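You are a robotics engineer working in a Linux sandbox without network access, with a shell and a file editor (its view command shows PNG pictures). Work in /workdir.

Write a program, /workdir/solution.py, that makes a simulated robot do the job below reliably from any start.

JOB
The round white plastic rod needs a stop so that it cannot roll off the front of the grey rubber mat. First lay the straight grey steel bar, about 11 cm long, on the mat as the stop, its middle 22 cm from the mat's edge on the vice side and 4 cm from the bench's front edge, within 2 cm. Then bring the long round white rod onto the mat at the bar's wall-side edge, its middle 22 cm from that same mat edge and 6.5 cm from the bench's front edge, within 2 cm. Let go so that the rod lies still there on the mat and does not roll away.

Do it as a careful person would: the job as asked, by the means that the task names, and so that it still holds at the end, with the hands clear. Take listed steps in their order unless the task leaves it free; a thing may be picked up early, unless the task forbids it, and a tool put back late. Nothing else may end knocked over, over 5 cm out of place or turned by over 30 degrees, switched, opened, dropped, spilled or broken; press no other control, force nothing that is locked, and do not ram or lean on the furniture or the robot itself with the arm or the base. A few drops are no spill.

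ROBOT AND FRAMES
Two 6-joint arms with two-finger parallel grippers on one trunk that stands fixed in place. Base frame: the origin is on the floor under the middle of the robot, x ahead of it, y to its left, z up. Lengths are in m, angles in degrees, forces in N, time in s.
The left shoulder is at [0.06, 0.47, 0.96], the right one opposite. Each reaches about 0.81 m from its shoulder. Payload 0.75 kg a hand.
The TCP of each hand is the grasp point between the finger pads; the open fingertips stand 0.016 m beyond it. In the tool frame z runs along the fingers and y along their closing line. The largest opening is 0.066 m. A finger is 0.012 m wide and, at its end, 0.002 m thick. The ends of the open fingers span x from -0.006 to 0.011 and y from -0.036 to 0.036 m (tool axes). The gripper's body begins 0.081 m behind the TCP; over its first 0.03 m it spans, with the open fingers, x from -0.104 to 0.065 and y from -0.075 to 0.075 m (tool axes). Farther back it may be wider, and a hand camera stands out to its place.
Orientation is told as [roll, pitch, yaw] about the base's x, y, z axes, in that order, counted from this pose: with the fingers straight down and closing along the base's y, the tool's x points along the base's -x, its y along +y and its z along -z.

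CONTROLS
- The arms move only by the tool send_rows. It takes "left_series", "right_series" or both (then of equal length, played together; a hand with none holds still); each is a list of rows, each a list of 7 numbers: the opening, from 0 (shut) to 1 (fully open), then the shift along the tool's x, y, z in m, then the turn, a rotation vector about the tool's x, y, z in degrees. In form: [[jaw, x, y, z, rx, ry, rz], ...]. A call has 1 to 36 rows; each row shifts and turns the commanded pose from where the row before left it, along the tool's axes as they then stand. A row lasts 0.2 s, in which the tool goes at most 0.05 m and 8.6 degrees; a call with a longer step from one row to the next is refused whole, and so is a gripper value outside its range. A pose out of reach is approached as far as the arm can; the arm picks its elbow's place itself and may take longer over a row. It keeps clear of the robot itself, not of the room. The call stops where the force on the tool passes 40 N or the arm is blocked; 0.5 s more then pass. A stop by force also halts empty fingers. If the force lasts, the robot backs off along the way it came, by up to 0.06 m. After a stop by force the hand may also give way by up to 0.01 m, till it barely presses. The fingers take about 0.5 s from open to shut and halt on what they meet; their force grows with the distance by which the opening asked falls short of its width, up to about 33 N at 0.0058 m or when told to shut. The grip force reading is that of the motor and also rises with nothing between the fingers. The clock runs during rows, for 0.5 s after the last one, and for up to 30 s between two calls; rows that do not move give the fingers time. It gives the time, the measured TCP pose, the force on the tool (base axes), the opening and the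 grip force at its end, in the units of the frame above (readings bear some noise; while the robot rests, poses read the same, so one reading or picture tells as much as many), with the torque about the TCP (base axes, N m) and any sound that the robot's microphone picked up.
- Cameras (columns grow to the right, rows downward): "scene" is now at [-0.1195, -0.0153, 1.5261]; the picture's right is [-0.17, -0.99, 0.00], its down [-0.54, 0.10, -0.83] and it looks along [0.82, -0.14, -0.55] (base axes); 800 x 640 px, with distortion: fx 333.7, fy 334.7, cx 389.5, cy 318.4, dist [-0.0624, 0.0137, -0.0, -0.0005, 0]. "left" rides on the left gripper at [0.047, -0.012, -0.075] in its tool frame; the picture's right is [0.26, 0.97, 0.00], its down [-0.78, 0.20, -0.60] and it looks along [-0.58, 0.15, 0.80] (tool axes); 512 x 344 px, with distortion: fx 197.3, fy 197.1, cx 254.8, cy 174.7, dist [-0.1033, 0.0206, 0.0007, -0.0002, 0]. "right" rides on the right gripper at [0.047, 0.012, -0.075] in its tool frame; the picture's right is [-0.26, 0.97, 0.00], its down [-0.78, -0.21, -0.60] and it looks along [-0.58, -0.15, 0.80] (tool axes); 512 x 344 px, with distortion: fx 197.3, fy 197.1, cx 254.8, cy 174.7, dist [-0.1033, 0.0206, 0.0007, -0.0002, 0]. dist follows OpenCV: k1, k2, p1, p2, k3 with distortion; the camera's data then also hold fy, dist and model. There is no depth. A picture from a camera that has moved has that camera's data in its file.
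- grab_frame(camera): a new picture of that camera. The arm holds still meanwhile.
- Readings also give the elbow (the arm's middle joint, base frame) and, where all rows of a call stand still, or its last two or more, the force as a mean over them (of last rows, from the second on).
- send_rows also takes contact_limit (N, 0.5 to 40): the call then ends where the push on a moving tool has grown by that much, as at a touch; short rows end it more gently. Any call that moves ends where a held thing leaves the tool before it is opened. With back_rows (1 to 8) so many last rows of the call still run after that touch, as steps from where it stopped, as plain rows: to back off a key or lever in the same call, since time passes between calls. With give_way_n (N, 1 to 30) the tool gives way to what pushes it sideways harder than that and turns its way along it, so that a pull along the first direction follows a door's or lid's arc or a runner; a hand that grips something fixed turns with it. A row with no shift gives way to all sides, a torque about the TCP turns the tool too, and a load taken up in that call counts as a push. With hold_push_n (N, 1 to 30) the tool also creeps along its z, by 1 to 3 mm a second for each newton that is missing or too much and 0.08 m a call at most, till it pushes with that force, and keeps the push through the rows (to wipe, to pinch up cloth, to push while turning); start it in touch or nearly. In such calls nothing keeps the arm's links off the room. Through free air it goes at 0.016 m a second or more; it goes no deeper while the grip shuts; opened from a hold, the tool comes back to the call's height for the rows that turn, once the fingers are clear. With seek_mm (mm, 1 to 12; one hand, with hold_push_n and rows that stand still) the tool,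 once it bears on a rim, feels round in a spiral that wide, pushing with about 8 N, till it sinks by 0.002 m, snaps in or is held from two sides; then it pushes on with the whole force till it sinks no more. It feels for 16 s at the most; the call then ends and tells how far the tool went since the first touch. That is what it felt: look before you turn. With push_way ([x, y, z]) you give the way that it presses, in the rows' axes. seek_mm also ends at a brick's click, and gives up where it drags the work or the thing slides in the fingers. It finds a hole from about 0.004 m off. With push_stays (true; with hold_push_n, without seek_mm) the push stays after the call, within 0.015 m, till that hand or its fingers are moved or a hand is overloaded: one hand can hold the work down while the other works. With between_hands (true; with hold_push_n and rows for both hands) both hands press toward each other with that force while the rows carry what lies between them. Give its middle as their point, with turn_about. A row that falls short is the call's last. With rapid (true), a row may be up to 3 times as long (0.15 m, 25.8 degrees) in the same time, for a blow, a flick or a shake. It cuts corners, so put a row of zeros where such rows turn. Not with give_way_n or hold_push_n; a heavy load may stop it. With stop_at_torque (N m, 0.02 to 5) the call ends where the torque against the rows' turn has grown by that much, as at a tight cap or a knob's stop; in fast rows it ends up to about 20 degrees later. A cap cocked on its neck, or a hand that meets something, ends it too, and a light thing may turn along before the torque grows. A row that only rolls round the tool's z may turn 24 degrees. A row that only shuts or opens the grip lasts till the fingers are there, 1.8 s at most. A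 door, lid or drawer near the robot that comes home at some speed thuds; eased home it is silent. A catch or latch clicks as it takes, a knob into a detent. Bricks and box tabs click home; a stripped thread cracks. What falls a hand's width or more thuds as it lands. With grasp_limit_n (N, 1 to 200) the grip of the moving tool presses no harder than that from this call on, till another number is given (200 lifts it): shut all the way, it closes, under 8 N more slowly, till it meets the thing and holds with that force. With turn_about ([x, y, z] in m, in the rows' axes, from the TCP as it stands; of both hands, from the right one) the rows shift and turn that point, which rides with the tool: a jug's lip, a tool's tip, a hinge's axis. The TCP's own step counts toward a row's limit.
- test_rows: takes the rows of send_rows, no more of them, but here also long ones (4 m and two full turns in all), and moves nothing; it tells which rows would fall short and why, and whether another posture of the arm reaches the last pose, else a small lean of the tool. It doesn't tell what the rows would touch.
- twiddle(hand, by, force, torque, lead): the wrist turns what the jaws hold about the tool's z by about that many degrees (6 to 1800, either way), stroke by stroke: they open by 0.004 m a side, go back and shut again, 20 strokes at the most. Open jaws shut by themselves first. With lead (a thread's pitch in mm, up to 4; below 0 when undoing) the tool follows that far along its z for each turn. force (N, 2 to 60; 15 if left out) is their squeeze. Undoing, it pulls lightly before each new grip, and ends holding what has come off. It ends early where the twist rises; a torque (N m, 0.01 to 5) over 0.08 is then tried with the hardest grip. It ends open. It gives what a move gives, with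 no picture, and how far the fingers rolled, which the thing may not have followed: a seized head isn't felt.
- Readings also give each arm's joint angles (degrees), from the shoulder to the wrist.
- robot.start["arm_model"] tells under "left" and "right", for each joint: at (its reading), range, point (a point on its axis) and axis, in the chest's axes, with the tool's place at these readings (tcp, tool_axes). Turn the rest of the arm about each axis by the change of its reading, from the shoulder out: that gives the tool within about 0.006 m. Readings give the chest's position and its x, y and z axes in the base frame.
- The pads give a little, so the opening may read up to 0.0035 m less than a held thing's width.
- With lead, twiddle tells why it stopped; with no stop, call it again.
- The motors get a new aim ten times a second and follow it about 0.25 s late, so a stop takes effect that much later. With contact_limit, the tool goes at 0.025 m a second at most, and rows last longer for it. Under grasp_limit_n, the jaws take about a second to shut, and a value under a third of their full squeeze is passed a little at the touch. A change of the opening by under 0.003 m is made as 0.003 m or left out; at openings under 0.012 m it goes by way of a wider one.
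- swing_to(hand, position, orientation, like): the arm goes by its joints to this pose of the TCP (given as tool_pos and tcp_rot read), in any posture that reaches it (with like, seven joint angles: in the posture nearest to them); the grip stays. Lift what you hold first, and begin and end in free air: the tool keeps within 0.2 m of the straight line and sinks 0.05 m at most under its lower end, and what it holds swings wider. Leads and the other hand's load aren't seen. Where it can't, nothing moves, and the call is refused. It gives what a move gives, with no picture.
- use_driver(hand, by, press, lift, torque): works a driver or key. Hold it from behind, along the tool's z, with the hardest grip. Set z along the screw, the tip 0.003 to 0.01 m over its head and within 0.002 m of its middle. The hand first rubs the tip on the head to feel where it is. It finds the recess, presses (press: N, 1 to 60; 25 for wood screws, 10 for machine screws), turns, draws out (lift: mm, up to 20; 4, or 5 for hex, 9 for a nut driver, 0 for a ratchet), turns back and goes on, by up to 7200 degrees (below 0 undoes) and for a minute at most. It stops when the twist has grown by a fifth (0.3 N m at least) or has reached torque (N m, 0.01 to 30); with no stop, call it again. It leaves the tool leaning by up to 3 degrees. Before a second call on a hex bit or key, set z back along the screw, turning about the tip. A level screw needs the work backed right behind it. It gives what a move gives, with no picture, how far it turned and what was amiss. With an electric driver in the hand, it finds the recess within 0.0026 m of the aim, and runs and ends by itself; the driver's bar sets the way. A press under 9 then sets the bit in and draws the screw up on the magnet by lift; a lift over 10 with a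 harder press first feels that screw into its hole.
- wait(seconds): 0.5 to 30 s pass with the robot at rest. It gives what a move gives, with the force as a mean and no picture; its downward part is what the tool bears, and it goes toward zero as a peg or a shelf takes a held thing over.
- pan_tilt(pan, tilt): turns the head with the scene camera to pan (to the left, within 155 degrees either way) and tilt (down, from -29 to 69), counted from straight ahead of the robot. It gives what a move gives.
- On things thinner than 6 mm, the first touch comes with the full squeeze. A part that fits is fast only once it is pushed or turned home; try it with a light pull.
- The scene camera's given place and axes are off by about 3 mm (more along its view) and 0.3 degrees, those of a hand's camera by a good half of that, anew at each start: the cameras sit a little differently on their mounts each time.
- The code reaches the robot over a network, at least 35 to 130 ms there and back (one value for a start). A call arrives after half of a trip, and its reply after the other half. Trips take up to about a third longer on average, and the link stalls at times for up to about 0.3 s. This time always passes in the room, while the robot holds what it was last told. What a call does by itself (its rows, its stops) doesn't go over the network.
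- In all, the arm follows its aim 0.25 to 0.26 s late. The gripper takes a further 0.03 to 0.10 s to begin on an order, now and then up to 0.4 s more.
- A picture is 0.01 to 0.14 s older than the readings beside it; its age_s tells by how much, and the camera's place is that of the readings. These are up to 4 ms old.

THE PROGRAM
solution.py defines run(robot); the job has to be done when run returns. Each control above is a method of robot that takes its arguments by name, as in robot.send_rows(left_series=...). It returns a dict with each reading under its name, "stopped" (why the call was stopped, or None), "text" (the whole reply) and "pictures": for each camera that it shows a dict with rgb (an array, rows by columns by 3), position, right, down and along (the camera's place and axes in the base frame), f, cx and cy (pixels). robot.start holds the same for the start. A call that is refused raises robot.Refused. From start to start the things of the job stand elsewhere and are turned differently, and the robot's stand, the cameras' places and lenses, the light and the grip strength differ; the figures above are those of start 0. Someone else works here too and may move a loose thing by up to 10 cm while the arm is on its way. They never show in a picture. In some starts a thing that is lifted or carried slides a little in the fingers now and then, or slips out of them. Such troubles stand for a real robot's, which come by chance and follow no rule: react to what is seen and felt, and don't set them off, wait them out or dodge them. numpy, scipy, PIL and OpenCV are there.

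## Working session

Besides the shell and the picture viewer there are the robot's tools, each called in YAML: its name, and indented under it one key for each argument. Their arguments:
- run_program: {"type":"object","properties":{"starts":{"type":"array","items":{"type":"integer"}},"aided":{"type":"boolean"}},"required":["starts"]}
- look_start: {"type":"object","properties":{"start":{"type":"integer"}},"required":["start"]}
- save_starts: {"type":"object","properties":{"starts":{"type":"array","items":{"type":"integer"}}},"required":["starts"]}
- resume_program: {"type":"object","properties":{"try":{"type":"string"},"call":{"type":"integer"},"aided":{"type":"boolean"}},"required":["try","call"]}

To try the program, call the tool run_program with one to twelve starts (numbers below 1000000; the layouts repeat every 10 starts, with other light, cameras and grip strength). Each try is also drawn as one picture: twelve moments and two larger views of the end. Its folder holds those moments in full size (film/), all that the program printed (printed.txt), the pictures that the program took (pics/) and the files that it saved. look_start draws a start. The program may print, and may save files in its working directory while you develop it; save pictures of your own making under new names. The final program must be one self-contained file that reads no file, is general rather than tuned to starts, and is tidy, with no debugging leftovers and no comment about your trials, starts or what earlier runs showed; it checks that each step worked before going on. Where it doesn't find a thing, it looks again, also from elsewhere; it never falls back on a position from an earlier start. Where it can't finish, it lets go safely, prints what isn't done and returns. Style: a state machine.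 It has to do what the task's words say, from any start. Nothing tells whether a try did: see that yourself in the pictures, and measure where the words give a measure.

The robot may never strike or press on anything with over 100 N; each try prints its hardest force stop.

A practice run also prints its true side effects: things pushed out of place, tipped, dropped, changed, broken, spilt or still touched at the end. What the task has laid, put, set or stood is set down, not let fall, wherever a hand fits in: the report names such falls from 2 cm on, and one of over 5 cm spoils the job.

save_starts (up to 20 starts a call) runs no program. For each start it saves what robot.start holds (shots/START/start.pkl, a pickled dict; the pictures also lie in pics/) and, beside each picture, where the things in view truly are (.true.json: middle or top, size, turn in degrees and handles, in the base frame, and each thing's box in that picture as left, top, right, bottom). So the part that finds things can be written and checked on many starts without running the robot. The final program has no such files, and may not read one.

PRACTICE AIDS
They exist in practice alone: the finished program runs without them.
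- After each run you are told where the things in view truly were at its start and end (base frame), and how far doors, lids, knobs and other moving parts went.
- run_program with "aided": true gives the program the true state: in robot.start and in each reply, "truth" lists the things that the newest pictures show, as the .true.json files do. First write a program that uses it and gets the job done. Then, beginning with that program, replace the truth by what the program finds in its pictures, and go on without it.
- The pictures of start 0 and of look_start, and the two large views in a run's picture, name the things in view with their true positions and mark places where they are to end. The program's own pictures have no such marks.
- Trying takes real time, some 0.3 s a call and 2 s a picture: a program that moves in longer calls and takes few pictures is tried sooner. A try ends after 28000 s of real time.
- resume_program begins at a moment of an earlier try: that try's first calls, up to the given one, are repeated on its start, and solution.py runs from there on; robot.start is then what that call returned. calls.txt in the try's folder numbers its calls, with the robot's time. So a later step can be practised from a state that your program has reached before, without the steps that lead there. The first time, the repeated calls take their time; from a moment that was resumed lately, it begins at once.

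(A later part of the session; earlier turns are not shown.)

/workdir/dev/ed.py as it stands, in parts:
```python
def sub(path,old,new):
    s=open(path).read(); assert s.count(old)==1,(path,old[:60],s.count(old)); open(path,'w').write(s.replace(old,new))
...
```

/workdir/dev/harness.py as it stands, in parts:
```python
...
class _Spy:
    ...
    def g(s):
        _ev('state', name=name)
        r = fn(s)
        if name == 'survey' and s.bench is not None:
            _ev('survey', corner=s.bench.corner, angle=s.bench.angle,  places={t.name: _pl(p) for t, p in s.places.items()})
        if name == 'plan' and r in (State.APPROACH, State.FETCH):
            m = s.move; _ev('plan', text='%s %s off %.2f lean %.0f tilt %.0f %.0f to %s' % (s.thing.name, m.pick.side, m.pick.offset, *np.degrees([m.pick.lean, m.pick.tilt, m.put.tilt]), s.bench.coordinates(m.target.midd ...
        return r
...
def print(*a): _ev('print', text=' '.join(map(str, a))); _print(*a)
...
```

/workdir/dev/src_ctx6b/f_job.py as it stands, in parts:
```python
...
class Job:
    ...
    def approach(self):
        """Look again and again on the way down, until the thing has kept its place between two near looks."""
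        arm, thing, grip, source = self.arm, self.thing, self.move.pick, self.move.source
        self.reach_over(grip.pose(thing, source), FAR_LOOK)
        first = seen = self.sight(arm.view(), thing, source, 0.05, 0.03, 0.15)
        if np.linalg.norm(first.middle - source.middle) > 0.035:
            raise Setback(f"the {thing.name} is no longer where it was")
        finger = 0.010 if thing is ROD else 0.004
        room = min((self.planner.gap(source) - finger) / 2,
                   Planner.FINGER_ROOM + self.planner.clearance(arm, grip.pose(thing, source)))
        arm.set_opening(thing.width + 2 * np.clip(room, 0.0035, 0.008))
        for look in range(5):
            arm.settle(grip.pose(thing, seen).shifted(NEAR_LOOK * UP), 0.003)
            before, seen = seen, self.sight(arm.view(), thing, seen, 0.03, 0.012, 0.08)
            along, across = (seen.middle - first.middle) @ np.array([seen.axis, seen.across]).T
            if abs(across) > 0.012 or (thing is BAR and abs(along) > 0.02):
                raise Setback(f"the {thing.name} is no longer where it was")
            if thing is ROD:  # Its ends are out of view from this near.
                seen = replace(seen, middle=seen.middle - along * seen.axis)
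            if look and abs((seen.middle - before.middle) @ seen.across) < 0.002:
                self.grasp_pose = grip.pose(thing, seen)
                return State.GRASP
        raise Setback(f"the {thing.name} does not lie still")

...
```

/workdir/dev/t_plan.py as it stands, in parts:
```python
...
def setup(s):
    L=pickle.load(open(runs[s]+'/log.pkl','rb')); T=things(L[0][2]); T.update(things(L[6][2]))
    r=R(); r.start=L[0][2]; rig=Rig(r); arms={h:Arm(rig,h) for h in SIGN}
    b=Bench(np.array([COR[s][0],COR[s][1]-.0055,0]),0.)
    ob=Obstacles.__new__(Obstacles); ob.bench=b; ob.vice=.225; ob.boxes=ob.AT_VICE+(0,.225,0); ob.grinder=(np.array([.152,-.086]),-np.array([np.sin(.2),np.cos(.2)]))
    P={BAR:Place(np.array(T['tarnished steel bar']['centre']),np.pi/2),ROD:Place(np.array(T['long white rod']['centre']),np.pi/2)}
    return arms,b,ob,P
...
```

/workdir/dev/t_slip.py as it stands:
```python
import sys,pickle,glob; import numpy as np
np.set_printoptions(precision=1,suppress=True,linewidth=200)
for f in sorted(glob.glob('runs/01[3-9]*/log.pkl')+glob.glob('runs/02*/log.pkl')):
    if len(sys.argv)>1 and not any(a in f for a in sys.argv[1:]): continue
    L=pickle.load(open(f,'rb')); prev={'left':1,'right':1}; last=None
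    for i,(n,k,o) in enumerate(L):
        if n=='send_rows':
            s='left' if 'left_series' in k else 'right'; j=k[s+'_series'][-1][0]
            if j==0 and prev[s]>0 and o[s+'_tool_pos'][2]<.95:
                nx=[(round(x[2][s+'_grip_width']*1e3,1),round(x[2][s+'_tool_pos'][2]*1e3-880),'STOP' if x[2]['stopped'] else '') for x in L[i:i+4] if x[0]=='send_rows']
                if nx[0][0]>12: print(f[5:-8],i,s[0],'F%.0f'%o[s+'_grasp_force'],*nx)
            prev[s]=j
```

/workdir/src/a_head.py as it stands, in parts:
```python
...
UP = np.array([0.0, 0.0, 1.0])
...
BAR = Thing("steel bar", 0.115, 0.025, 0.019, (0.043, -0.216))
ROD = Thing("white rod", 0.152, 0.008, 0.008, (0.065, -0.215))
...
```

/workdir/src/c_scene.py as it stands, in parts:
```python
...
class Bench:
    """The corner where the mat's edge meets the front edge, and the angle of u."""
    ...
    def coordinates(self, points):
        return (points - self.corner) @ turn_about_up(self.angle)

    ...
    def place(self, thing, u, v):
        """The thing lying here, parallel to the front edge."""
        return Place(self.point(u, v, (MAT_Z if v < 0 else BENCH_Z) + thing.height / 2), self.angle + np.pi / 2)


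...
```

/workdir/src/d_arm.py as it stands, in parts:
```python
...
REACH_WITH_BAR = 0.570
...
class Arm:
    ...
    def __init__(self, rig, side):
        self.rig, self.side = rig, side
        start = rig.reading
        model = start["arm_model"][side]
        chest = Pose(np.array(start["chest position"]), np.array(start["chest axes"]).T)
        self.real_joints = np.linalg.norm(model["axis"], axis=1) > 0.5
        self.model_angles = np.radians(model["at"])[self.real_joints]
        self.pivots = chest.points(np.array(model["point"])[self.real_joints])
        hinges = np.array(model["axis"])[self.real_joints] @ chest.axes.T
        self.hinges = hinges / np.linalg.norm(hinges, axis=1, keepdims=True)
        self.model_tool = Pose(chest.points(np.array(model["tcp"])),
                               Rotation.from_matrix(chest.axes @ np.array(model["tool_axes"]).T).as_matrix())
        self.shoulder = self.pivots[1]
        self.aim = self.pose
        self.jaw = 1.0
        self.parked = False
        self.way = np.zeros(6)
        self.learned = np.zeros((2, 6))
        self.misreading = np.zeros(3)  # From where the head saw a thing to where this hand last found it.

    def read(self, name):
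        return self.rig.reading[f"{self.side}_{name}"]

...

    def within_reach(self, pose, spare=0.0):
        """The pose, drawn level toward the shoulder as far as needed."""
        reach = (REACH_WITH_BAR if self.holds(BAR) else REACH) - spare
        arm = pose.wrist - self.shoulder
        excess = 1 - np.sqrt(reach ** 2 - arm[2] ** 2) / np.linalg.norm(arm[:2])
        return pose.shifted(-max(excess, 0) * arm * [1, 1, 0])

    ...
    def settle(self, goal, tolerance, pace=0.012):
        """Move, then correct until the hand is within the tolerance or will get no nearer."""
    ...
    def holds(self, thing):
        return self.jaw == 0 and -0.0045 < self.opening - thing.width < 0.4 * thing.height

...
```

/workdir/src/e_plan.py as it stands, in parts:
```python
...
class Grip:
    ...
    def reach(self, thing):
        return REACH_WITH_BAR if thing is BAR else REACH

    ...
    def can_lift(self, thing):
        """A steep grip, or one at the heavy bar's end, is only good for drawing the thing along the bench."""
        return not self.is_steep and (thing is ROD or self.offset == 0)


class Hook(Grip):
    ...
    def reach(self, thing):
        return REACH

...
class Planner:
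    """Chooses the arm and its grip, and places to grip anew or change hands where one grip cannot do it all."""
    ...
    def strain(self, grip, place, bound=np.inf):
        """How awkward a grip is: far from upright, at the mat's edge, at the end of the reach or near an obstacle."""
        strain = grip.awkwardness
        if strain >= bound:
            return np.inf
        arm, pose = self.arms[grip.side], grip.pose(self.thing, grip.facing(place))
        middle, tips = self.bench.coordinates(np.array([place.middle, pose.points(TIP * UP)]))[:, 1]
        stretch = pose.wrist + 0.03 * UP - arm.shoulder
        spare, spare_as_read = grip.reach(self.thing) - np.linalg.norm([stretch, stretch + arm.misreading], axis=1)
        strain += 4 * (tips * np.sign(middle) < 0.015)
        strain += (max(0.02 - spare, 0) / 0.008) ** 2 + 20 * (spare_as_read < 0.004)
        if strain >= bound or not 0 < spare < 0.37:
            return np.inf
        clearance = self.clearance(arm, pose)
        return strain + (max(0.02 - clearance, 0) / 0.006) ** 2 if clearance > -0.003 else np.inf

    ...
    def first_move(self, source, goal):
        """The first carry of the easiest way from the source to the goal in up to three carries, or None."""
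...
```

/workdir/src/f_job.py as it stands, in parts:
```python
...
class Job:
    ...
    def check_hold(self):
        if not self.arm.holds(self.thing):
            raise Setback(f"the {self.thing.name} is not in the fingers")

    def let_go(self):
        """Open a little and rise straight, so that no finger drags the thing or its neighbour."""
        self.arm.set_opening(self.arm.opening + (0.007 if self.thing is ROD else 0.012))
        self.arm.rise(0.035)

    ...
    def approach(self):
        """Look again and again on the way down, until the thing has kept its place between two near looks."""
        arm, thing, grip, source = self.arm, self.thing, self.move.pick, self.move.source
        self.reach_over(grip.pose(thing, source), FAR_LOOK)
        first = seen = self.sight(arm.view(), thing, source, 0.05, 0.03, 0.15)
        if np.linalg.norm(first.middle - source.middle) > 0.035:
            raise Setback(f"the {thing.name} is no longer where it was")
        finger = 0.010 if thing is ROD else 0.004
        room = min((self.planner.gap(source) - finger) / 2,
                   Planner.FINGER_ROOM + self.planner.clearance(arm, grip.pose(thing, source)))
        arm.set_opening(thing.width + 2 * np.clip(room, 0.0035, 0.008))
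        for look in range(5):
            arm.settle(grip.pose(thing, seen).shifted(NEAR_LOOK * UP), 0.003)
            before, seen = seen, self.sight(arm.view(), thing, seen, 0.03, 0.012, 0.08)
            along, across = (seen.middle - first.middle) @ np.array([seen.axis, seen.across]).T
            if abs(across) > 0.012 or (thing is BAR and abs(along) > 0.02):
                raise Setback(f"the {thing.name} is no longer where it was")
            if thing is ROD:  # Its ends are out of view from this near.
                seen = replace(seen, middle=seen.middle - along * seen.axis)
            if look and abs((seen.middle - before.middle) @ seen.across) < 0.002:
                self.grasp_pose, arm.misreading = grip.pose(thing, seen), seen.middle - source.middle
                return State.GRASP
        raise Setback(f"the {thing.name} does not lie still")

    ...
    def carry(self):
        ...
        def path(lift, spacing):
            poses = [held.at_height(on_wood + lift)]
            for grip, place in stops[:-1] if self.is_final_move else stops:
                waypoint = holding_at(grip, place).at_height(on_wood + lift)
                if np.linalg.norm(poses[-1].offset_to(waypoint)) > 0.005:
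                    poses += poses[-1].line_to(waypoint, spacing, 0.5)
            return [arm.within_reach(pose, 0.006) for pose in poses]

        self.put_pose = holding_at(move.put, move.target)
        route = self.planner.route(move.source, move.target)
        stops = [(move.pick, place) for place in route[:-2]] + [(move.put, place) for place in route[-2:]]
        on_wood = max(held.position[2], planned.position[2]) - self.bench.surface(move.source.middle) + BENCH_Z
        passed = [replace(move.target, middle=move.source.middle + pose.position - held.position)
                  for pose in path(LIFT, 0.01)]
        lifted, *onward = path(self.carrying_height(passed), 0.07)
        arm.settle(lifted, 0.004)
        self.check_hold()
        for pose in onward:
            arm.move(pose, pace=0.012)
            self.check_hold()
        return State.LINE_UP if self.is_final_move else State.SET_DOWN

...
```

```bash
cd /workdir && python dev/rep.py runs/020_start49 | grep -E "survey|>>" | cut -c1-120; cat > dev/t_slip2.py <<'EOF'
"""every carry of a thing: grip, time held, distance, outcome"""
import sys,pickle,glob; import numpy as np
tot={}
for f in sorted(glob.glob('runs/01[3-9]*/log.pkl')+glob.glob('runs/02*/log.pkl')):
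    L=pickle.load(open(f,'rb')); E=pickle.load(open(f.replace('log','ev'),'rb')); out=[]
    for k,e in enumerate(E):
        if e['kind']=='plan': t=e['text'].split()
        if e['kind']=='state' and e['name']=='carry':
            nx=next(x for x in E[k+1:] if x['kind']=='state' and x['name'] in('release','recover'))
            msg=[x['text'] for x in E[k:] if x['kind']=='print' and x['i']<=nx['i']]
            slip=nx['name']=='recover' and any('left the tool' in m or 'not in the' in m for m in msg)
            o0,o1=L[e['i']][2],L[nx['i']][2]; s=t[2]
            out.append('%s%s/%s/%s %.0fs%s'%(t[1][0],s[0],t[6],t[8],o1['time']-o0['time'],' SLIP@%.0f'%(o1[s+'_tool_pos'][2]*1e3-o0[s+'_tool_pos'][2]*1e3) if slip else '')); F=o0[s+'_grasp_force']
            a=tot.setdefault((t[1],abs(float(t[6]))>=20),[0,0]); a[0]+=1; a[1]+=slip
    if any('SLIP' in o for o in out): print(f[5:-8],'F%.0f'%F,' | '.join(out))
print(tot)
EOF
python dev/t_slip2.py
```

```text
9   survey [ -9.5 -11.0] | bar [127.0 132.6] -90.2 s1.38 | rod [ 50.1 122.6] -90.0 s1.62
9   >> steel bar left off 0.00 lean 28 tilt -10 -10 to [0.094 0.099]
25   >> CARRY: the left arm was stopped: stopped in row 5 (left hand): the held thing left the tool; the commanded pose 
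31   survey [ -9.4 -11.0] | bar [127.2 134.6] -89.8 s1.37 | rod [ 50.1 122.8] -90.0 s1.60
31   >> steel bar left off 0.00 lean 28 tilt -10 -10 to [0.094 0.099]
70   survey [ -9.4 -11.0] | bar [ 97.8  98.5] -89.4 s1.39 | rod [ 50.0 122.6] -89.9 s1.63
70   >> steel bar right off 0.00 lean 32 tilt 10 0 to [ 0.043 -0.216]
89   >> CARRY: the right arm was stopped: stopped in row 5 (right hand): the held thing left the tool; the commanded pos
95   survey [ -9.5 -11.0] | bar [ 98.1  96.4] -89.8 s1.40 | rod [ 50.1 122.8] -90.0 s1.64
95   >> steel bar right off 0.00 lean 32 tilt 10 0 to [ 0.043 -0.216]
119   >> CARRY: the right arm was stopped: stopped in row 2 (right hand): the force on the tool passed its limit at 40 N
128   survey [ -9.5 -11.0] | bar [108.6  93.7] -89.1 s1.44 | rod [ 50.2 122.5] -90.0 s1.63
128   >> steel bar right off 0.00 lean 36 tilt 10 0 to [ 0.043 -0.216]
151   >> CARRY: the right arm was stopped: stopped in row 4 (right hand): the force on the tool passed its limit at 40 N
161   survey [ -9.4 -11.0] | bar [118.9  91.0] -85.0 s1.40 | rod [ 50.1 122.8] -90.1 s1.61
161   >> steel bar left off 0.04 lean 30 tilt -6 -6 to [0.094 0.07 ]
190   survey [ -9.5 -11.0] | bar [ 98.4  69.4] -86.0 s1.35 | rod [ 50.1 122.8] -89.9 s1.61
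190   >> steel bar right off 0.00 lean 28 tilt 10 0 to [ 0.043 -0.216]
213   >> CARRY: the right arm was stopped: stopped in row 4 (right hand): the held thing left the tool; the commanded po
219   survey [ -9.5 -11.0] | bar [101.5  68.0] -83.8 s1.34 | rod [ 50.1 122.8] -90.0 s1.64
219   >> steel bar right off 0.00 lean 30 tilt 10 0 to [ 0.043 -0.216]
244   >> CARRY: the right arm was stopped: stopped in row 1 (right hand): the held thing left the tool; the commanded po
250   survey [ -9.5 -10.5] | bar [ 84.1  68.8] -91.7 s1.30 | rod [ 50.1 122.0] -90.0 s1.65
250   >> steel bar right off 0.00 lean 24 tilt 6 0 to [ 0.043 -0.216]
276   >> CARRY: the right arm was stopped: stopped in row 7 (right hand): the held thing left the tool; the commanded po
282   survey [ -9.4 -11.0] | bar [ 75.4 -89.9] -89.6 s1.12 | rod [ 50.0 122.6] -89.9 s1.60
282   >> steel bar right off 0.00 lean -8 tilt 3 0 to [ 0.043 -0.216]
322   survey [ -9.4 -11.0] | bar [ 42.5 -216.5] -90.9 s1.37 | rod [ 50.0 122.6] -90.0 s1.61
322   >> white rod right off 0.02 lean 24 tilt 3 3 to [ 0.065 -0.215]
395   survey [ -9.4 -11.0] | bar [ 42.0 -215.3] -88.4 s1.32 | rod [ 66.0 -215.4] -88.4 s0.00
395   >> Done: the bar lies on the mat as the stop, and the rod lies still at its wall side.
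014_start35 F32 bl/8/0 8s SLIP@32 | bl/4/0 24s | rl/8/0 32s
015_start39 F33 bl/28/-26 18s | br/28/10 27s | br/0/0 4s SLIP@26 | br/0/0 16s | br/0/0 2s SLIP@23 | br/0/0 20s | br/0/0 20s | br/-8/0 19s | br/0/0 19s | br/0/0 16s
018_start40 F33 bl/26/0 2s SLIP@37 | bl/26/0 19s | br/4/0 24s | rr/26/6 32s
018_start42 F33 bl/8/0 2s SLIP@29 | bl/4/0 2s SLIP@27 | bl/4/0 24s | rl/8/0 30s
018_start48 F34 bl/22/0 20s | br/24/3 2s SLIP@26 | br/22/3 23s | rl/22/0 21s | rr/12/0 22s
019_start49 F33 bl/32/-6 18s | br/30/10 1s | br/32/10 3s | br/32/10 1s | br/32/10 2s | br/30/10 2s SLIP@19 | br/28/10 29s | rr/24/3 28s
019_start54 F24 bl/24/0 5s SLIP@34 | bl/24/0 21s | br/18/3 8s SLIP@29 | br/4/0 15s | rl/8/0 22s | rr/26/6 25s
019_start58 F28 bl/24/6 5s SLIP@35 | bl/28/0 7s SLIP@36 | bl/28/0 20s | br/22/3 5s SLIP@25 | br/18/0 21s | rl/22/0 20s | rr/14/0 28s
020_start49 F33 bl/28/-10 2s SLIP@35 | bl/28/-10 17s | br/32/10 2s SLIP@41 | br/32/10 4s | br/36/10 3s | bl/30/-6 7s | br/28/10 4s SLIP@33 | br/30/10 7s SLIP@35 | br/24/6 11s SLIP@34 | br/-8/3 19s | rr/24/3 29s
{('bar', True): [61, 12], ('rod', False): [27, 0], ('bar', False): [38, 6], ('rod', True): [22, 0]}
```

```bash
cd /workdir && python dev/t_felt.py | grep 020_; python dev/rep.py runs/020_start49 m 112 122 | cut -c1-130;  python dev/rep.py runs/020_start49 m 146 155 | cut -c1-130; python - <<'EOF'
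import pickle,numpy as np
np.set_printoptions(precision=1,suppress=True,linewidth=200)
L=pickle.load(open('/workdir/runs/020_start49/log.pkl','rb'))
for i in list(range(115,120))+list(range(148,152)):
    n,k,o=L[i]; print(i,np.array(o['right_joint angles']),np.array(o['right_contact_force']),np.array(o['right_tool_pos'])*1e3,len(k['right_series']),(np.array(k['right_series'])[:,1:4]*1e3).round(1).tolist()[:5])
EOF
```

```text
0.57 0.556 bar 020_start49 9 left F30 
0.569 0.555 bar 020_start49 31 left F30 
0.567 0.555 bar 020_start49 95 right F36 FORCE
0.566 0.557 bar 020_start49 70 right F26 
0.566 0.553 bar 020_start49 128 right F24 FORCE
0.565 0.561 rod 020_start49 322 right F32 
0.564 0.555 bar 020_start49 250 right F32 
112     r STEP [ 97.4  84.8  19.9] err [ -0.4  -0.2  -0.6   0.2  -0.2   0.4] w41.0 Fz 5.0 
113     r STEP [ 96.9  84.7  19.2] err [ -0.9  -0.3   1.7   0.0   0.0   0.5] w41.0 Fz 1.3 
114     r STEP [ 99.0  85.4  19.2] err [  1.2   0.4   4.7   0.3  -0.2  -0.2] w41.3 Fz 13.5 
116 CARRY
117     r free [ 94.8  79.3  21.3] err [ -0.5  -3.2 -25.4  -2.2   1.1   0.5] w24.8 Fz -17.3 
118     r free [ 95.3  81.4  24.8] err [  0.0  -1.1 -21.9  -1.4   1.3  -0.0] w24.8 Fz -17.2 
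119     r free [ 95.9  82.4  25.7] err [  0.6  -0.1 -21.0  -1.1   1.1  -0.1] w24.8 Fz -0.2 
119   >> CARRY: the right arm was stopped: stopped in row 2 (right hand): the force on the tool passed its limit at 40 N (the read
119 RECOVER
120     r STEP [ 98.1  82.7  26.8] err [  2.2   0.3   4.1   0.1  -0.8   0.1] w24.8 Fz -3.2 
calls 396 time 581.3
146     r STEP [109.7  81.0  19.0] err [  1.0   0.0   2.3   0.4  -0.1  -0.3] w40.8 Fz 8.6 
147     r STEP [109.7  80.9  18.8] err [  1.0  -0.1   5.1   0.6  -0.1  -0.4] w40.5 Fz 11.0 
149 CARRY
150     r free [108.9  78.1  28.2] err [  0.8  -2.6 -18.4  -1.3   1.1   0.0] w24.8 Fz -16.6 
151     r free [109.0  78.3  28.9] err [  0.9  -2.4 -17.7  -1.3   0.9   0.1] w24.8 Fz -2.8 
151   >> CARRY: the right arm was stopped: stopped in row 4 (right hand): the force on the tool passed its limit at 40 N (the read
151 RECOVER
152     r STEP [109.9  78.3  29.4] err [  0.9   0.0   3.5   0.1  -0.3  -0.2] w24.8 Fz -6.4 
153     r STEP [111.8  78.9  28.7] err [  2.8   0.6   5.8   0.3  -0.8  -0.5] w24.8 Fz -8.2 
calls 396 time 581.3
115 [ 41.6  46.5   0.   54.6  23.7  52.5 -63.9] [11.4 10.6  3.2] [499.7   5.5 899.5] 2 [[-9.4, -5.8, -13.5], [0.0, 0.0, 0.0]]
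116 [ 41.6  46.5   0.   54.5  23.7  52.7 -63.8] [-1.5 -1.5  0. ] [498.9   5.7 899.7] 2 [[0.0, 0.0, 0.0], [0.0, 0.0, 0.0]]
117 [ 41.7  46.2   0.   54.   21.9  55.7 -62.5] [ 18.6  16.3 -17.3] [494.8  -0.7 901.3] 5 [[-15.6, -7.1, -24.2], [-3.5, -0.0, -7.9], [-8.4, -3.9, -11.6], [-3.9, -0.5, -8.2], [0.0, 0.0, 0.0]]
118 [ 41.7  46.1   0.   53.7  22.5  55.5 -62.2] [ 23.7  21.6 -17.2] [495.3   1.4 904.8] 5 [[12.3, 5.2, 17.6], [-5.4, -1.6, -7.0], [-5.2, -1.5, -6.8], [-6.2, -3.5, -6.5], [0.0, 0.0, 0.0]]
119 [ 41.7  46.1   0.   53.7  22.7  55.2 -62.4] [ 3.6  3.4 -0.2] [495.9   2.4 905.7] 4 [[15.3, 7.7, 18.8], [-5.7, -1.9, -9.0], [-6.2, -2.0, -9.0], [0.0, 0.0, 0.0]]
148 [ 39.4  46.7   0.   56.1  30.5  50.5 -70.4] [-0.2 -0.4  1.2] [509.5   1.3 899.1] 2 [[-10.2, -7.0, -12.4], [0.0, 0.0, 0.0]]
149 [ 39.5  46.7   0.   56.   30.3  50.5 -69.9] [-4.6 -4.4  0.5] [509.2   1.6 899.6] 2 [[0.0, 0.0, 0.0], [0.0, 0.0, 0.0]]
150 [ 39.4  46.6   0.   53.8  28.6  53.9 -67.6] [ 10.9   9.6 -16.6] [508.9  -1.9 908.2] 5 [[-19.9, -8.6, -23.9], [-5.1, -1.3, -7.3], [-5.1, -1.3, -7.3], [-5.1, -1.3, -7.3], [0.0, 0.0, 0.0]]
151 [ 39.4  46.5   0.   53.8  28.5  53.9 -67.6] [-2.8 -3.  -2.8] [509.   -1.7 908.9] 4 [[10.3, 3.5, 12.2], [-6.7, -1.4, -7.2], [-6.3, -0.8, -5.5], [0.0, 0.0, 0.0]]
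```

```bash
cd /workdir && python - <<'EOF'
import sys; sys.path.insert(0,'dev')
from ed import sub
sub('src/e_plan.py','''        stretch = pose.wrist + 0.03 * UP - arm.shoulder
        spare, spare_as_read = grip.reach(self.thing) - np.linalg.norm([stretch, stretch + arm.misreading], axis=1)
        strain += 4 * (tips * np.sign(middle) < 0.015)
        strain += (max(0.02 - spare, 0) / 0.008) ** 2 + 20 * (spare_as_read < 0.004)
''','''        stretch = arm.stretch(pose)
        spare = grip.reach(self.thing) - stretch
        too_heavy = self.thing is BAR and grip.can_lift(BAR) and stretch > arm.lifting_reach
        strain += 4 * (tips * np.sign(middle) < 0.015) + (max(0.02 - spare, 0) / 0.008) ** 2 + 20 * too_heavy
''')
sub('src/d_arm.py','''        self.misreading = np.zeros(3)  # From where the head saw a thing to where this hand last found it.
''','''        self.lifting_reach = REACH_WITH_BAR
''')
sub('src/d_arm.py','''    def within_reach(self, pose, spare=0.0):
''','''    def stretch(self, pose):
        """From shoulder to wrist, once the hand has lifted a thing from this pose."""
        return np.linalg.norm(pose.wrist + 0.03 * UP - self.shoulder)

    def within_reach(self, pose, spare=0.0):
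''')
f='src/f_job.py'
sub(f,'''                self.grasp_pose, arm.misreading = grip.pose(thing, seen), seen.middle - source.middle
''','''                self.grasp_pose = grip.pose(thing, seen)
''')
sub(f,'''        arm.settle(lifted, 0.004)
        self.check_hold()
        for pose in onward:
''','''        self.lift(lifted, arm.stretch(planned))
        for pose in onward:
''')
sub(f,'''    def let_go(self):
''','''    def lift(self, pose, stretch):
        """An arm that does not get the bar up at a long stretch is given a shorter one from then on."""
        try:
            self.arm.settle(pose, 0.004)
        except Setback:
            if self.arm.holds(BAR) and stretch > 0.55:
                self.arm.lifting_reach = min(self.arm.lifting_reach, stretch - 0.007)
            raise
        self.check_hold()

    def let_go(self):
''')
EOF
python dev/build.py; cat > dev/t_plan49.py <<'EOF'
import sys; sys.path.insert(0,'dev')
exec(open('dev/t_plan.py').read().split("if __name__")[0])
arms,b,ob,P=setup(9); b=Bench(np.array([.4-.0095,-.08-.011,0]),0.); ob.bench=b
P[ROD]=b.place(ROD,.05,.1226)
for lr in(.57,.549,.544):
  arms['right'].lifting_reach=lr
  for uv in((.127,.133),(.098,.097),(.108,.094)):
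    P[BAR]=b.place(BAR,*uv); out='%.3f %s'%(lr,uv); pl=Planner(ob,arms,BAR,P); g=b.place(BAR,*BAR.goal)
    for k in range(4):
        m=pl.first_move(P[BAR],g); a=arms[m.pick.side]; p1,p2=m.pick.pose(BAR,m.source),m.put.pose(BAR,m.target)
        out+=' | %s off %.2f c%.0f lean %.0f tilt %.0f %.0f to %s %.3f %.3f'%(m.pick.side[0],m.pick.offset,m.cost,*np.degrees([m.pick.lean,m.pick.tilt,m.put.tilt]),b.coordinates(m.target.middle)[:2].round(3),a.stretch(p1),a.stretch(p2))
        P[BAR]=m.target
        if np.linalg.norm(m.target.middle-g.middle)<1e-3: break
    print(out)
EOF
python dev/t_plan49.py
```

```text
1493 lines
0.570 (0.127, 0.133) | l off 0.00 c17 lean 34 tilt -6 -10 to [0.094 0.07 ] 0.554 0.558 | r off 0.00 c9 lean 28 tilt 6 0 to [ 0.043 -0.216] 0.554 0.408
0.570 (0.098, 0.097) | r off 0.00 c13 lean 30 tilt 10 0 to [ 0.043 -0.216] 0.560 0.406
0.570 (0.108, 0.094) | r off 0.00 c16 lean 32 tilt 10 0 to [ 0.043 -0.216] 0.561 0.404
0.549 (0.127, 0.133) | l off 0.00 c17 lean 34 tilt -6 -10 to [0.094 0.07 ] 0.554 0.558 | r off 0.00 c10 lean 26 tilt 10 0 to [ 0.043 -0.216] 0.549 0.411
0.549 (0.098, 0.097) | r off 0.00 c16 lean 36 tilt 10 0 to [ 0.043 -0.216] 0.546 0.400
0.549 (0.108, 0.094) | r off 0.00 c21 lean 38 tilt 10 0 to [ 0.043 -0.216] 0.548 0.398
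0.544 (0.127, 0.133) | l off 0.00 c17 lean 34 tilt -6 -10 to [0.094 0.07 ] 0.554 0.558 | r off 0.00 c11 lean 28 tilt 10 0 to [ 0.043 -0.216] 0.544 0.408
0.544 (0.098, 0.097) | r off 0.00 c18 lean 38 tilt 10 0 to [ 0.043 -0.216] 0.542 0.398
0.544 (0.108, 0.094) | r off 0.00 c24 lean 40 tilt 10 0 to [ 0.043 -0.216] 0.544 0.396
```

run_program:
  starts: [49,69,79]

```text
start 49: the program ran to its end; ended at 415 s after 283 calls; force stops 2, the hardest at 40 N; side effects: none; picture: runs/021_start49/film.png
truly, at the start (base frame, m): tarnished steel bar middle [0.528, 0.048, 0.889], turned -90.0 degrees; rubber bench mat top [0.475, -0.36, 0.888], turned -90.0 degrees; long white rod middle [0.447, 0.036, 0.884], turned -90.0 degrees; aluminium workpiece middle [0.38, 0.235, 1.023], turned -90.0 degrees; vice jaw middle [0.368, 0.237, 0.955], slid to -0.0004 (shut -0.036, open 0.07); vice handle middle [0.274, 0.238, 0.933], turned to -39.4 degrees (shut 0.0, open 360.0); vice tommy bar middle [0.271, 0.28, 0.882], slid to -0.0 (shut 0.0, open 0.132); fine buffing disc middle [0.585, -0.043, 0.909], turned -12.0 degrees; rag can lid middle [0.7, 0.139, 1.064], turned -90.0 degrees; throttle safety catch middle [0.543, -0.237, 0.948], turned to -0.0 degrees (shut 0.0, open 65.0); grinder spindle middle [0.581, -0.064, 0.909], turned to 0.0 degrees (shut 0.0, open 360.0); throttle lever middle [0.551, -0.199, 0.942], turned to -0.0 degrees (shut 0.0, open 10.0); stainless rag can middle [0.7, 0.139, 0.971], turned -90.0 degrees; coupler locking sleeve middle [0.534, -0.276, 0.908], slid to -0.0 (shut 0.0, open 0.005); air hose coupler middle [0.53, -0.297, 0.908], turned -12.0 degrees; chalk jar lid middle [0.693, 0.271, 0.933], turned -90.0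 degrees
truly, at the end (base frame, m): tarnished steel bar middle [0.446, -0.302, 0.897], turned -92.0 degrees; rubber bench mat top [0.475, -0.36, 0.888], turned -90.0 degrees; long white rod middle [0.465, -0.301, 0.892], turned -92.0 degrees; aluminium workpiece middle [0.38, 0.235, 1.023], turned -90.0 degrees; vice jaw middle [0.368, 0.237, 0.955], slid to -0.0004 (shut -0.036, open 0.07); vice handle middle [0.274, 0.238, 0.933], turned to -39.4 degrees (shut 0.0, open 360.0); vice tommy bar middle [0.271, 0.28, 0.882], slid to -0.0 (shut 0.0, open 0.132); air hose coupler middle [0.53, -0.297, 0.908], turned -12.0 degrees; coupler locking sleeve middle [0.534, -0.276, 0.908], slid to -0.0 (shut 0.0, open 0.005); throttle safety catch middle [0.543, -0.237, 0.948], turned to -0.0 degrees (shut 0.0, open 65.0); throttle lever middle [0.551, -0.199, 0.942], turned to -0.0 degrees (shut 0.0, open 10.0); rubber bench mat middle [0.63, -0.445, 0.884], turned -91.0 degrees
truly, parts that move: vice jaw slides from -36 (shut) to 70 (open) mm: -0.4 at the start, -0.4 to -0.4 on the way, -0.4 at the end; vice handle turns from 0 (shut) to 360 (open) degrees: -39.4 at the start, -39.4 to -39.4 on the way, -39.4 at the end; vice tommy bar slides from 0 (shut) to 132 (open) mm: -0 at the start, -0 to -0 on the way, -0 at the end; throttle safety catch turns from 0 (shut) to 65 (open) degrees: -0 at the start, -0 to -0 on the way, -0 at the end; grinder spindle turns from 0 (shut) to 360 (open) degrees: 0 at the start, 0 to 0 on the way, 0 at the end; throttle lever turns from 0 (shut) to 10 (open) degrees: -0 at the start, -0 to -0 on the way, -0 at the end; coupler locking sleeve slides from 0 (shut) to 5 (open) mm: -0 at the start, -0 to -0 on the way, -0 at the end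; lamp power switch turns from -14 (shut) to 14 (open) degrees: 14 at the start, 14 to 14 on the way, 14 at the end
CARRY: the right arm was stopped: stopped in row 5 (right hand): the force on the tool passed its limit at 40 N (the readings are from after the stop); the commanded pose is now the measured one
CARRY: the right arm was stopped: stopped in row 5 (right hand): the held thing left the tool; the commanded pose is now the measured one
CARRY: the right arm was stopped: stopped in row 4 (right hand): the force on the tool passed its limit at 40 N (the readings are from after the stop); the commanded pose is now the measured one
CARRY: the right arm was stopped: stopped in row 4 (right hand): the held thing left the tool; the commanded pose is now the measured one
RECOVER: the right arm was stopped: stopped in row 1 (right hand): the held thing left the tool; the commanded pose is now the measured one
Done: the bar lies on the mat as the stop, and the rod lies still at its wall side.

start 69: the program ran to its end; ended at 275 s after 194 calls; force stops 0; side effects: none; picture: runs/021_start69/film.png
truly, at the start (base frame, m): tarnished steel bar middle [0.528, 0.048, 0.889], turned -90.0 degrees; rubber bench mat top [0.475, -0.36, 0.888], turned -90.0 degrees; long white rod middle [0.447, 0.036, 0.884], turned -90.0 degrees; throttle safety catch middle [0.543, -0.237, 0.948], turned to -0.0 degrees (shut 0.0, open 65.0); air hose coupler middle [0.53, -0.297, 0.908], turned -12.0 degrees; coupler locking sleeve middle [0.534, -0.276, 0.908], slid to -0.0 (shut 0.0, open 0.005); throttle lever middle [0.551, -0.199, 0.942], turned to -0.0 degrees (shut 0.0, open 10.0); air die grinder middle [0.552, -0.194, 0.912], turned -12.0 degrees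; lamp power switch middle [0.379, -0.2, 0.767], turned to 14.0 degrees (shut -14.0, open 14.0); grinder spindle middle [0.581, -0.064, 0.909], turned to 0.0 degrees (shut 0.0, open 360.0); medium buffing disc middle [0.722, 0.665, 0.885], turned -90.0 degrees; fine buffing disc middle [0.585, -0.043, 0.909], turned -12.0 degrees; aluminium workpiece middle [0.38, 0.235, 1.023], turned -90.0 degrees; vice tommy bar middle [0.271, 0.28, 0.882], slid to -0.0 (shut 0.0, open 0.132); rubber bench mat middle [0.63, -0.445, 0.884], turned -91.0 degrees; vice jaw middle [0.368, 0.237, 0.955], slid to -0.0004 (shut -0.036, open 0.07)
truly, at the end (base frame, m): tarnished steel bar middle [0.446, -0.303, 0.897], turned -91.0 degrees; rubber bench mat top [0.475, -0.36, 0.888], turned -90.0 degrees; long white rod middle [0.47, -0.305, 0.892], turned -91.0 degrees; aluminium workpiece middle [0.38, 0.235, 1.023], turned -90.0 degrees; vice jaw middle [0.368, 0.237, 0.955], slid to -0.0004 (shut -0.036, open 0.07); vice handle middle [0.274, 0.238, 0.933], turned to -39.4 degrees (shut 0.0, open 360.0); vice tommy bar middle [0.271, 0.28, 0.882], slid to -0.0 (shut 0.0, open 0.132); air hose coupler middle [0.53, -0.297, 0.908], turned -12.0 degrees; coupler locking sleeve middle [0.534, -0.276, 0.908], slid to -0.0 (shut 0.0, open 0.005); throttle safety catch middle [0.543, -0.237, 0.948], turned to -0.0 degrees (shut 0.0, open 65.0); throttle lever middle [0.551, -0.199, 0.942], turned to -0.0 degrees (shut 0.0, open 10.0); rubber bench mat middle [0.63, -0.445, 0.884], turned -91.0 degrees
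truly, parts that move: throttle safety catch turns from 0 (shut) to 65 (open) degrees: -0 at the start, -0 to -0 on the way, -0 at the end; coupler locking sleeve slides from 0 (shut) to 5 (open) mm: -0 at the start, -0 to -0 on the way, -0 at the end; throttle lever turns from 0 (shut) to 10 (open) degrees: -0 at the start, -0 to -0 on the way, -0 at the end; lamp power switch turns from -14 (shut) to 14 (open) degrees: 14 at the start, 14 to 14 on the way, 14 at the end; grinder spindle turns from 0 (shut) to 360 (open) degrees: 0 at the start, 0 to 0 on the way, 0 at the end; vice tommy bar slides from 0 (shut) to 132 (open) mm: -0 at the start, -0 to -0 on the way, -0 at the end; vice jaw slides from -36 (shut) to 70 (open) mm: -0.4 at the start, -0.4 to -0.4 on the way, -0.4 at the end; vice handle turns from 0 (shut) to 360 (open) degrees: -39.4 at the start, -39.4 to -39.4 on the way, -39.4 at the end
APPROACH: the hand's camera does not find the steel bar where it was
Done: the bar lies on the mat as the stop, and the rod lies still at its wall side.

start 79: the program ran to its end; ended at 242 s after 161 calls; force stops 0; side effects: none; picture: runs/021_start79/film.png
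truly, at the start (base frame, m): tarnished steel bar middle [0.528, 0.048, 0.889], turned -90.0 degrees; rubber bench mat top [0.475, -0.36, 0.888], turned -90.0 degrees; long white rod middle [0.447, 0.036, 0.884], turned -90.0 degrees; aluminium workpiece middle [0.38, 0.237, 1.024], turned -92.0 degrees; vice jaw middle [0.368, 0.238, 0.955], slid to -0.0004 (shut -0.036, open 0.07); vice handle middle [0.274, 0.238, 0.933], turned to -34.0 degrees (shut 0.0, open 360.0); vice tommy bar middle [0.271, 0.275, 0.878], slid to -0.0 (shut 0.0, open 0.132); throttle safety catch middle [0.543, -0.237, 0.948], turned to -0.0 degrees (shut 0.0, open 65.0); throttle lever middle [0.551, -0.199, 0.942], turned to -0.0 degrees (shut 0.0, open 10.0); coupler locking sleeve middle [0.534, -0.276, 0.908], slid to -0.0 (shut 0.0, open 0.005); air hose coupler middle [0.53, -0.297, 0.908], turned -12.0 degrees; air die grinder middle [0.552, -0.193, 0.912], turned -12.0 degrees; lamp power switch middle [0.379, -0.2, 0.767], turned to 14.0 degrees (shut -14.0, open 14.0); grinder spindle middle [0.581, -0.064, 0.909], turned to 0.0 degrees (shut 0.0, open 360.0); fine buffing disc middle [0.585, -0.043, 0.909], turned -12.0 degrees; rag can lid middle [0.7, 0.14, 1.064], turned -90.0 degrees
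truly, at the end (base frame, m): tarnished steel bar middle [0.444, -0.301, 0.897], turned -91.0 degrees; rubber bench mat top [0.475, -0.36, 0.888], turned -90.0 degrees; long white rod middle [0.468, -0.297, 0.892], turned -94.0 degrees; aluminium workpiece middle [0.38, 0.237, 1.024], turned -91.0 degrees; vice jaw middle [0.368, 0.238, 0.955], slid to -0.0004 (shut -0.036, open 0.07); vice handle middle [0.274, 0.238, 0.933], turned to -33.0 degrees (shut 0.0, open 360.0); vice tommy bar middle [0.271, 0.274, 0.877], slid to -0.0 (shut 0.0, open 0.132); air hose coupler middle [0.53, -0.297, 0.908], turned -12.0 degrees; coupler locking sleeve middle [0.534, -0.276, 0.908], slid to -0.0 (shut 0.0, open 0.005); throttle safety catch middle [0.543, -0.237, 0.948], turned to -0.0 degrees (shut 0.0, open 65.0); throttle lever middle [0.551, -0.199, 0.942], turned to -0.0 degrees (shut 0.0, open 10.0); rubber bench mat middle [0.631, -0.444, 0.884], turned -91.0 degrees
truly, parts that move: vice jaw slides from -36 (shut) to 70 (open) mm: -0.4 at the start, -0.4 to -0.4 on the way, -0.4 at the end; vice handle turns from 0 (shut) to 360 (open) degrees: -34 at the start, -34 to -33 on the way, -33 at the end; vice tommy bar slides from 0 (shut) to 132 (open) mm: -0 at the start, -0 to -0 on the way, -0 at the end; throttle safety catch turns from 0 (shut) to 65 (open) degrees: -0 at the start, -0 to -0 on the way, -0 at the end; throttle lever turns from 0 (shut) to 10 (open) degrees: -0 at the start, -0 to -0 on the way, -0 at the end; coupler locking sleeve slides from 0 (shut) to 5 (open) mm: -0 at the start, -0 to -0 on the way, -0 at the end; lamp power switch turns from -14 (shut) to 14 (open) degrees: 14 at the start, 14 to 14 on the way, 14 at the end; grinder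 spindle turns from 0 (shut) to 360 (open) degrees: 0 at the start, 0 to 0 on the way, 0 at the end
Done: the bar lies on the mat as the stop, and the rod lies still at its wall side.
```

```bash
cd /workdir && cp -r src dev/src_ctx6c; python dev/rep.py runs/021_start49 | grep -E "survey|>>" | cut -c1-120; python dev/t_felt.py | grep 021_; python dev/t_slip.py 021_start49
```

```text
9   survey [ -9.5 -11.0] | bar [126.7 132.2] -90.2 s1.37 | rod [ 50.1 121.7] -90.1 s1.61
9   >> steel bar left off 0.00 lean 32 tilt -6 -6 to [0.094 0.099]
45   survey [ -9.6 -11.0] | bar [ 96.7  98.1] -90.1 s1.39 | rod [ 50.1 121.6] -90.1 s1.63
45   >> steel bar right off 0.00 lean 30 tilt 10 0 to [ 0.043 -0.216]
65   >> CARRY: the right arm was stopped: stopped in row 5 (right hand): the force on the tool passed its limit at 40 N 
74   survey [ -9.6 -11.0] | bar [101.3  97.1] -90.9 s1.39 | rod [ 50.1 121.6] -89.9 s1.62
74   >> steel bar right off 0.00 lean 34 tilt 10 0 to [ 0.043 -0.216]
94   >> CARRY: the right arm was stopped: stopped in row 5 (right hand): the held thing left the tool; the commanded pos
100   survey [ -9.6 -11.0] | bar [101.9  92.6] -91.3 s1.36 | rod [ 50.2 121.6] -89.9 s1.62
100   >> steel bar right off 0.00 lean 34 tilt 10 0 to [ 0.043 -0.216]
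124   >> CARRY: the right arm was stopped: stopped in row 4 (right hand): the force on the tool passed its limit at 40 N
133   survey [ -9.6 -11.0] | bar [ 94.1  92.7] -96.8 s1.36 | rod [ 50.1 121.7] -90.1 s1.62
133   >> steel bar right off 0.00 lean 32 tilt 6 0 to [ 0.043 -0.216]
156   >> CARRY: the right arm was stopped: stopped in row 4 (right hand): the held thing left the tool; the commanded po
157   >> RECOVER: the right arm was stopped: stopped in row 1 (right hand): the held thing left the tool; the commanded 
163   survey [ -9.6 -11.0] | bar [ 81.9  91.0] -90.1 s1.20 | rod [ 49.9 121.7] -90.2 s1.66
163   >> steel bar right off 0.00 lean 28 tilt 10 0 to [ 0.043 -0.216]
209   survey [ -9.5 -11.0] | bar [ 44.7 -213.7] -90.6 s1.39 | rod [ 50.1 121.8] -90.0 s1.59
209   >> white rod right off 0.02 lean 24 tilt 3 3 to [ 0.065 -0.215]
283   survey [ -9.6 -11.0] | bar [ 45.4 -212.8] -91.8 s1.35 | rod [ 65.4 -211.1] -91.8 s0.00
283   >> Done: the bar lies on the mat as the stop, and the rod lies still at its wall side.
0.571 0.558 bar 021_start49 9 left F29 
0.569 0.56 bar 021_start49 45 right F28 FORCE
0.565 0.561 rod 021_start49 209 right F32 
0.564 0.564 rod 021_start69 105 right F27 
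0.564 0.561 bar 021_start79 10 left F27 
0.564 0.552 bar 021_start49 74 right F24 
021_start49 26 l F33 (24.8, 26, '') (24.8, 47, '') (24.8, 52, '') (24.8, 55, '')
021_start49 64 r F34 (24.8, 20, '') (24.8, 21, 'STOP') (24.8, 22, '') (24.8, 23, '')
021_start49 93 r F33 (24.8, 20, '') (0.0, 48, 'STOP') (0.0, 85, '') (0.0, 233, '')
021_start49 119 r F33 (24.8, 19, '') (24.8, 31, '') (24.8, 32, '') (24.8, 36, '')
021_start49 153 r F32 (24.8, 18, '') (24.8, 36, '') (24.8, 39, '') (0.0, 55, 'STOP')
021_start49 184 r F33 (24.8, 20, '') (24.8, 38, '') (24.8, 40, '') (24.8, 44, '')
```

```bash
cd /workdir && ls && ls dev src && wc -l src/*.py && cat dev/build.py
```

```text
dev
pics
runs
shots
solution.py
src
start0
dev:
base.py
build.py
cur.py
ed.py
harness.py
kin.py
lik_new.pkl
mk_set.py
mont.py
rep.py
rod_out.pkl
show.py
src_ctx2
src_ctx3
src_ctx4a
src_ctx5a
src_ctx5b
src_ctx6a
src_ctx6b
src_ctx6c
surveys.pkl
surveys_out.pkl
t_21.py
t_b.py
t_bench.py
t_col.py
t_cov.py
t_faces.py
t_far.py
t_felt.py
t_force.py
t_fric.py
t_hand.py
t_head.py
t_held.py
t_lag.py
t_lik.py
t_lineup.py
t_look.py
t_map.py
t_mover.py
t_plan.py
t_plan49.py
t_press.py
t_press2.py
t_q.py
t_range.py
t_rise.py
t_rod.py
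t_rod2.py
t_rodset.py
t_scene.py
t_set.py
t_show.py
t_slip.py
t_slip2.py
t_span.py
t_stop.py
t_surv.py
t_surv2.py
t_surv3.py
unused.py
vis.py

src:
a_head.py
b_fit.py
c_scene.py
d_arm.py
e_plan.py
f_job.py
   94 src/a_head.py
  176 src/b_fit.py
  243 src/c_scene.py
  279 src/d_arm.py
  206 src/e_plan.py
  439 src/f_job.py
 1437 total
import sys,glob
s=''.join(open(f).read() for f in sorted(glob.glob('/workdir/src/*.py')))
if 'final' not in sys.argv: s+=open('/workdir/dev/harness.py').read()
for x in sys.argv[1:]:
    if x.endswith('.py'): s+=open(x).read()
compile(s,'solution.py','exec'); open('/workdir/solution.py','w').write(s); print(len(s.splitlines()),'lines')
```

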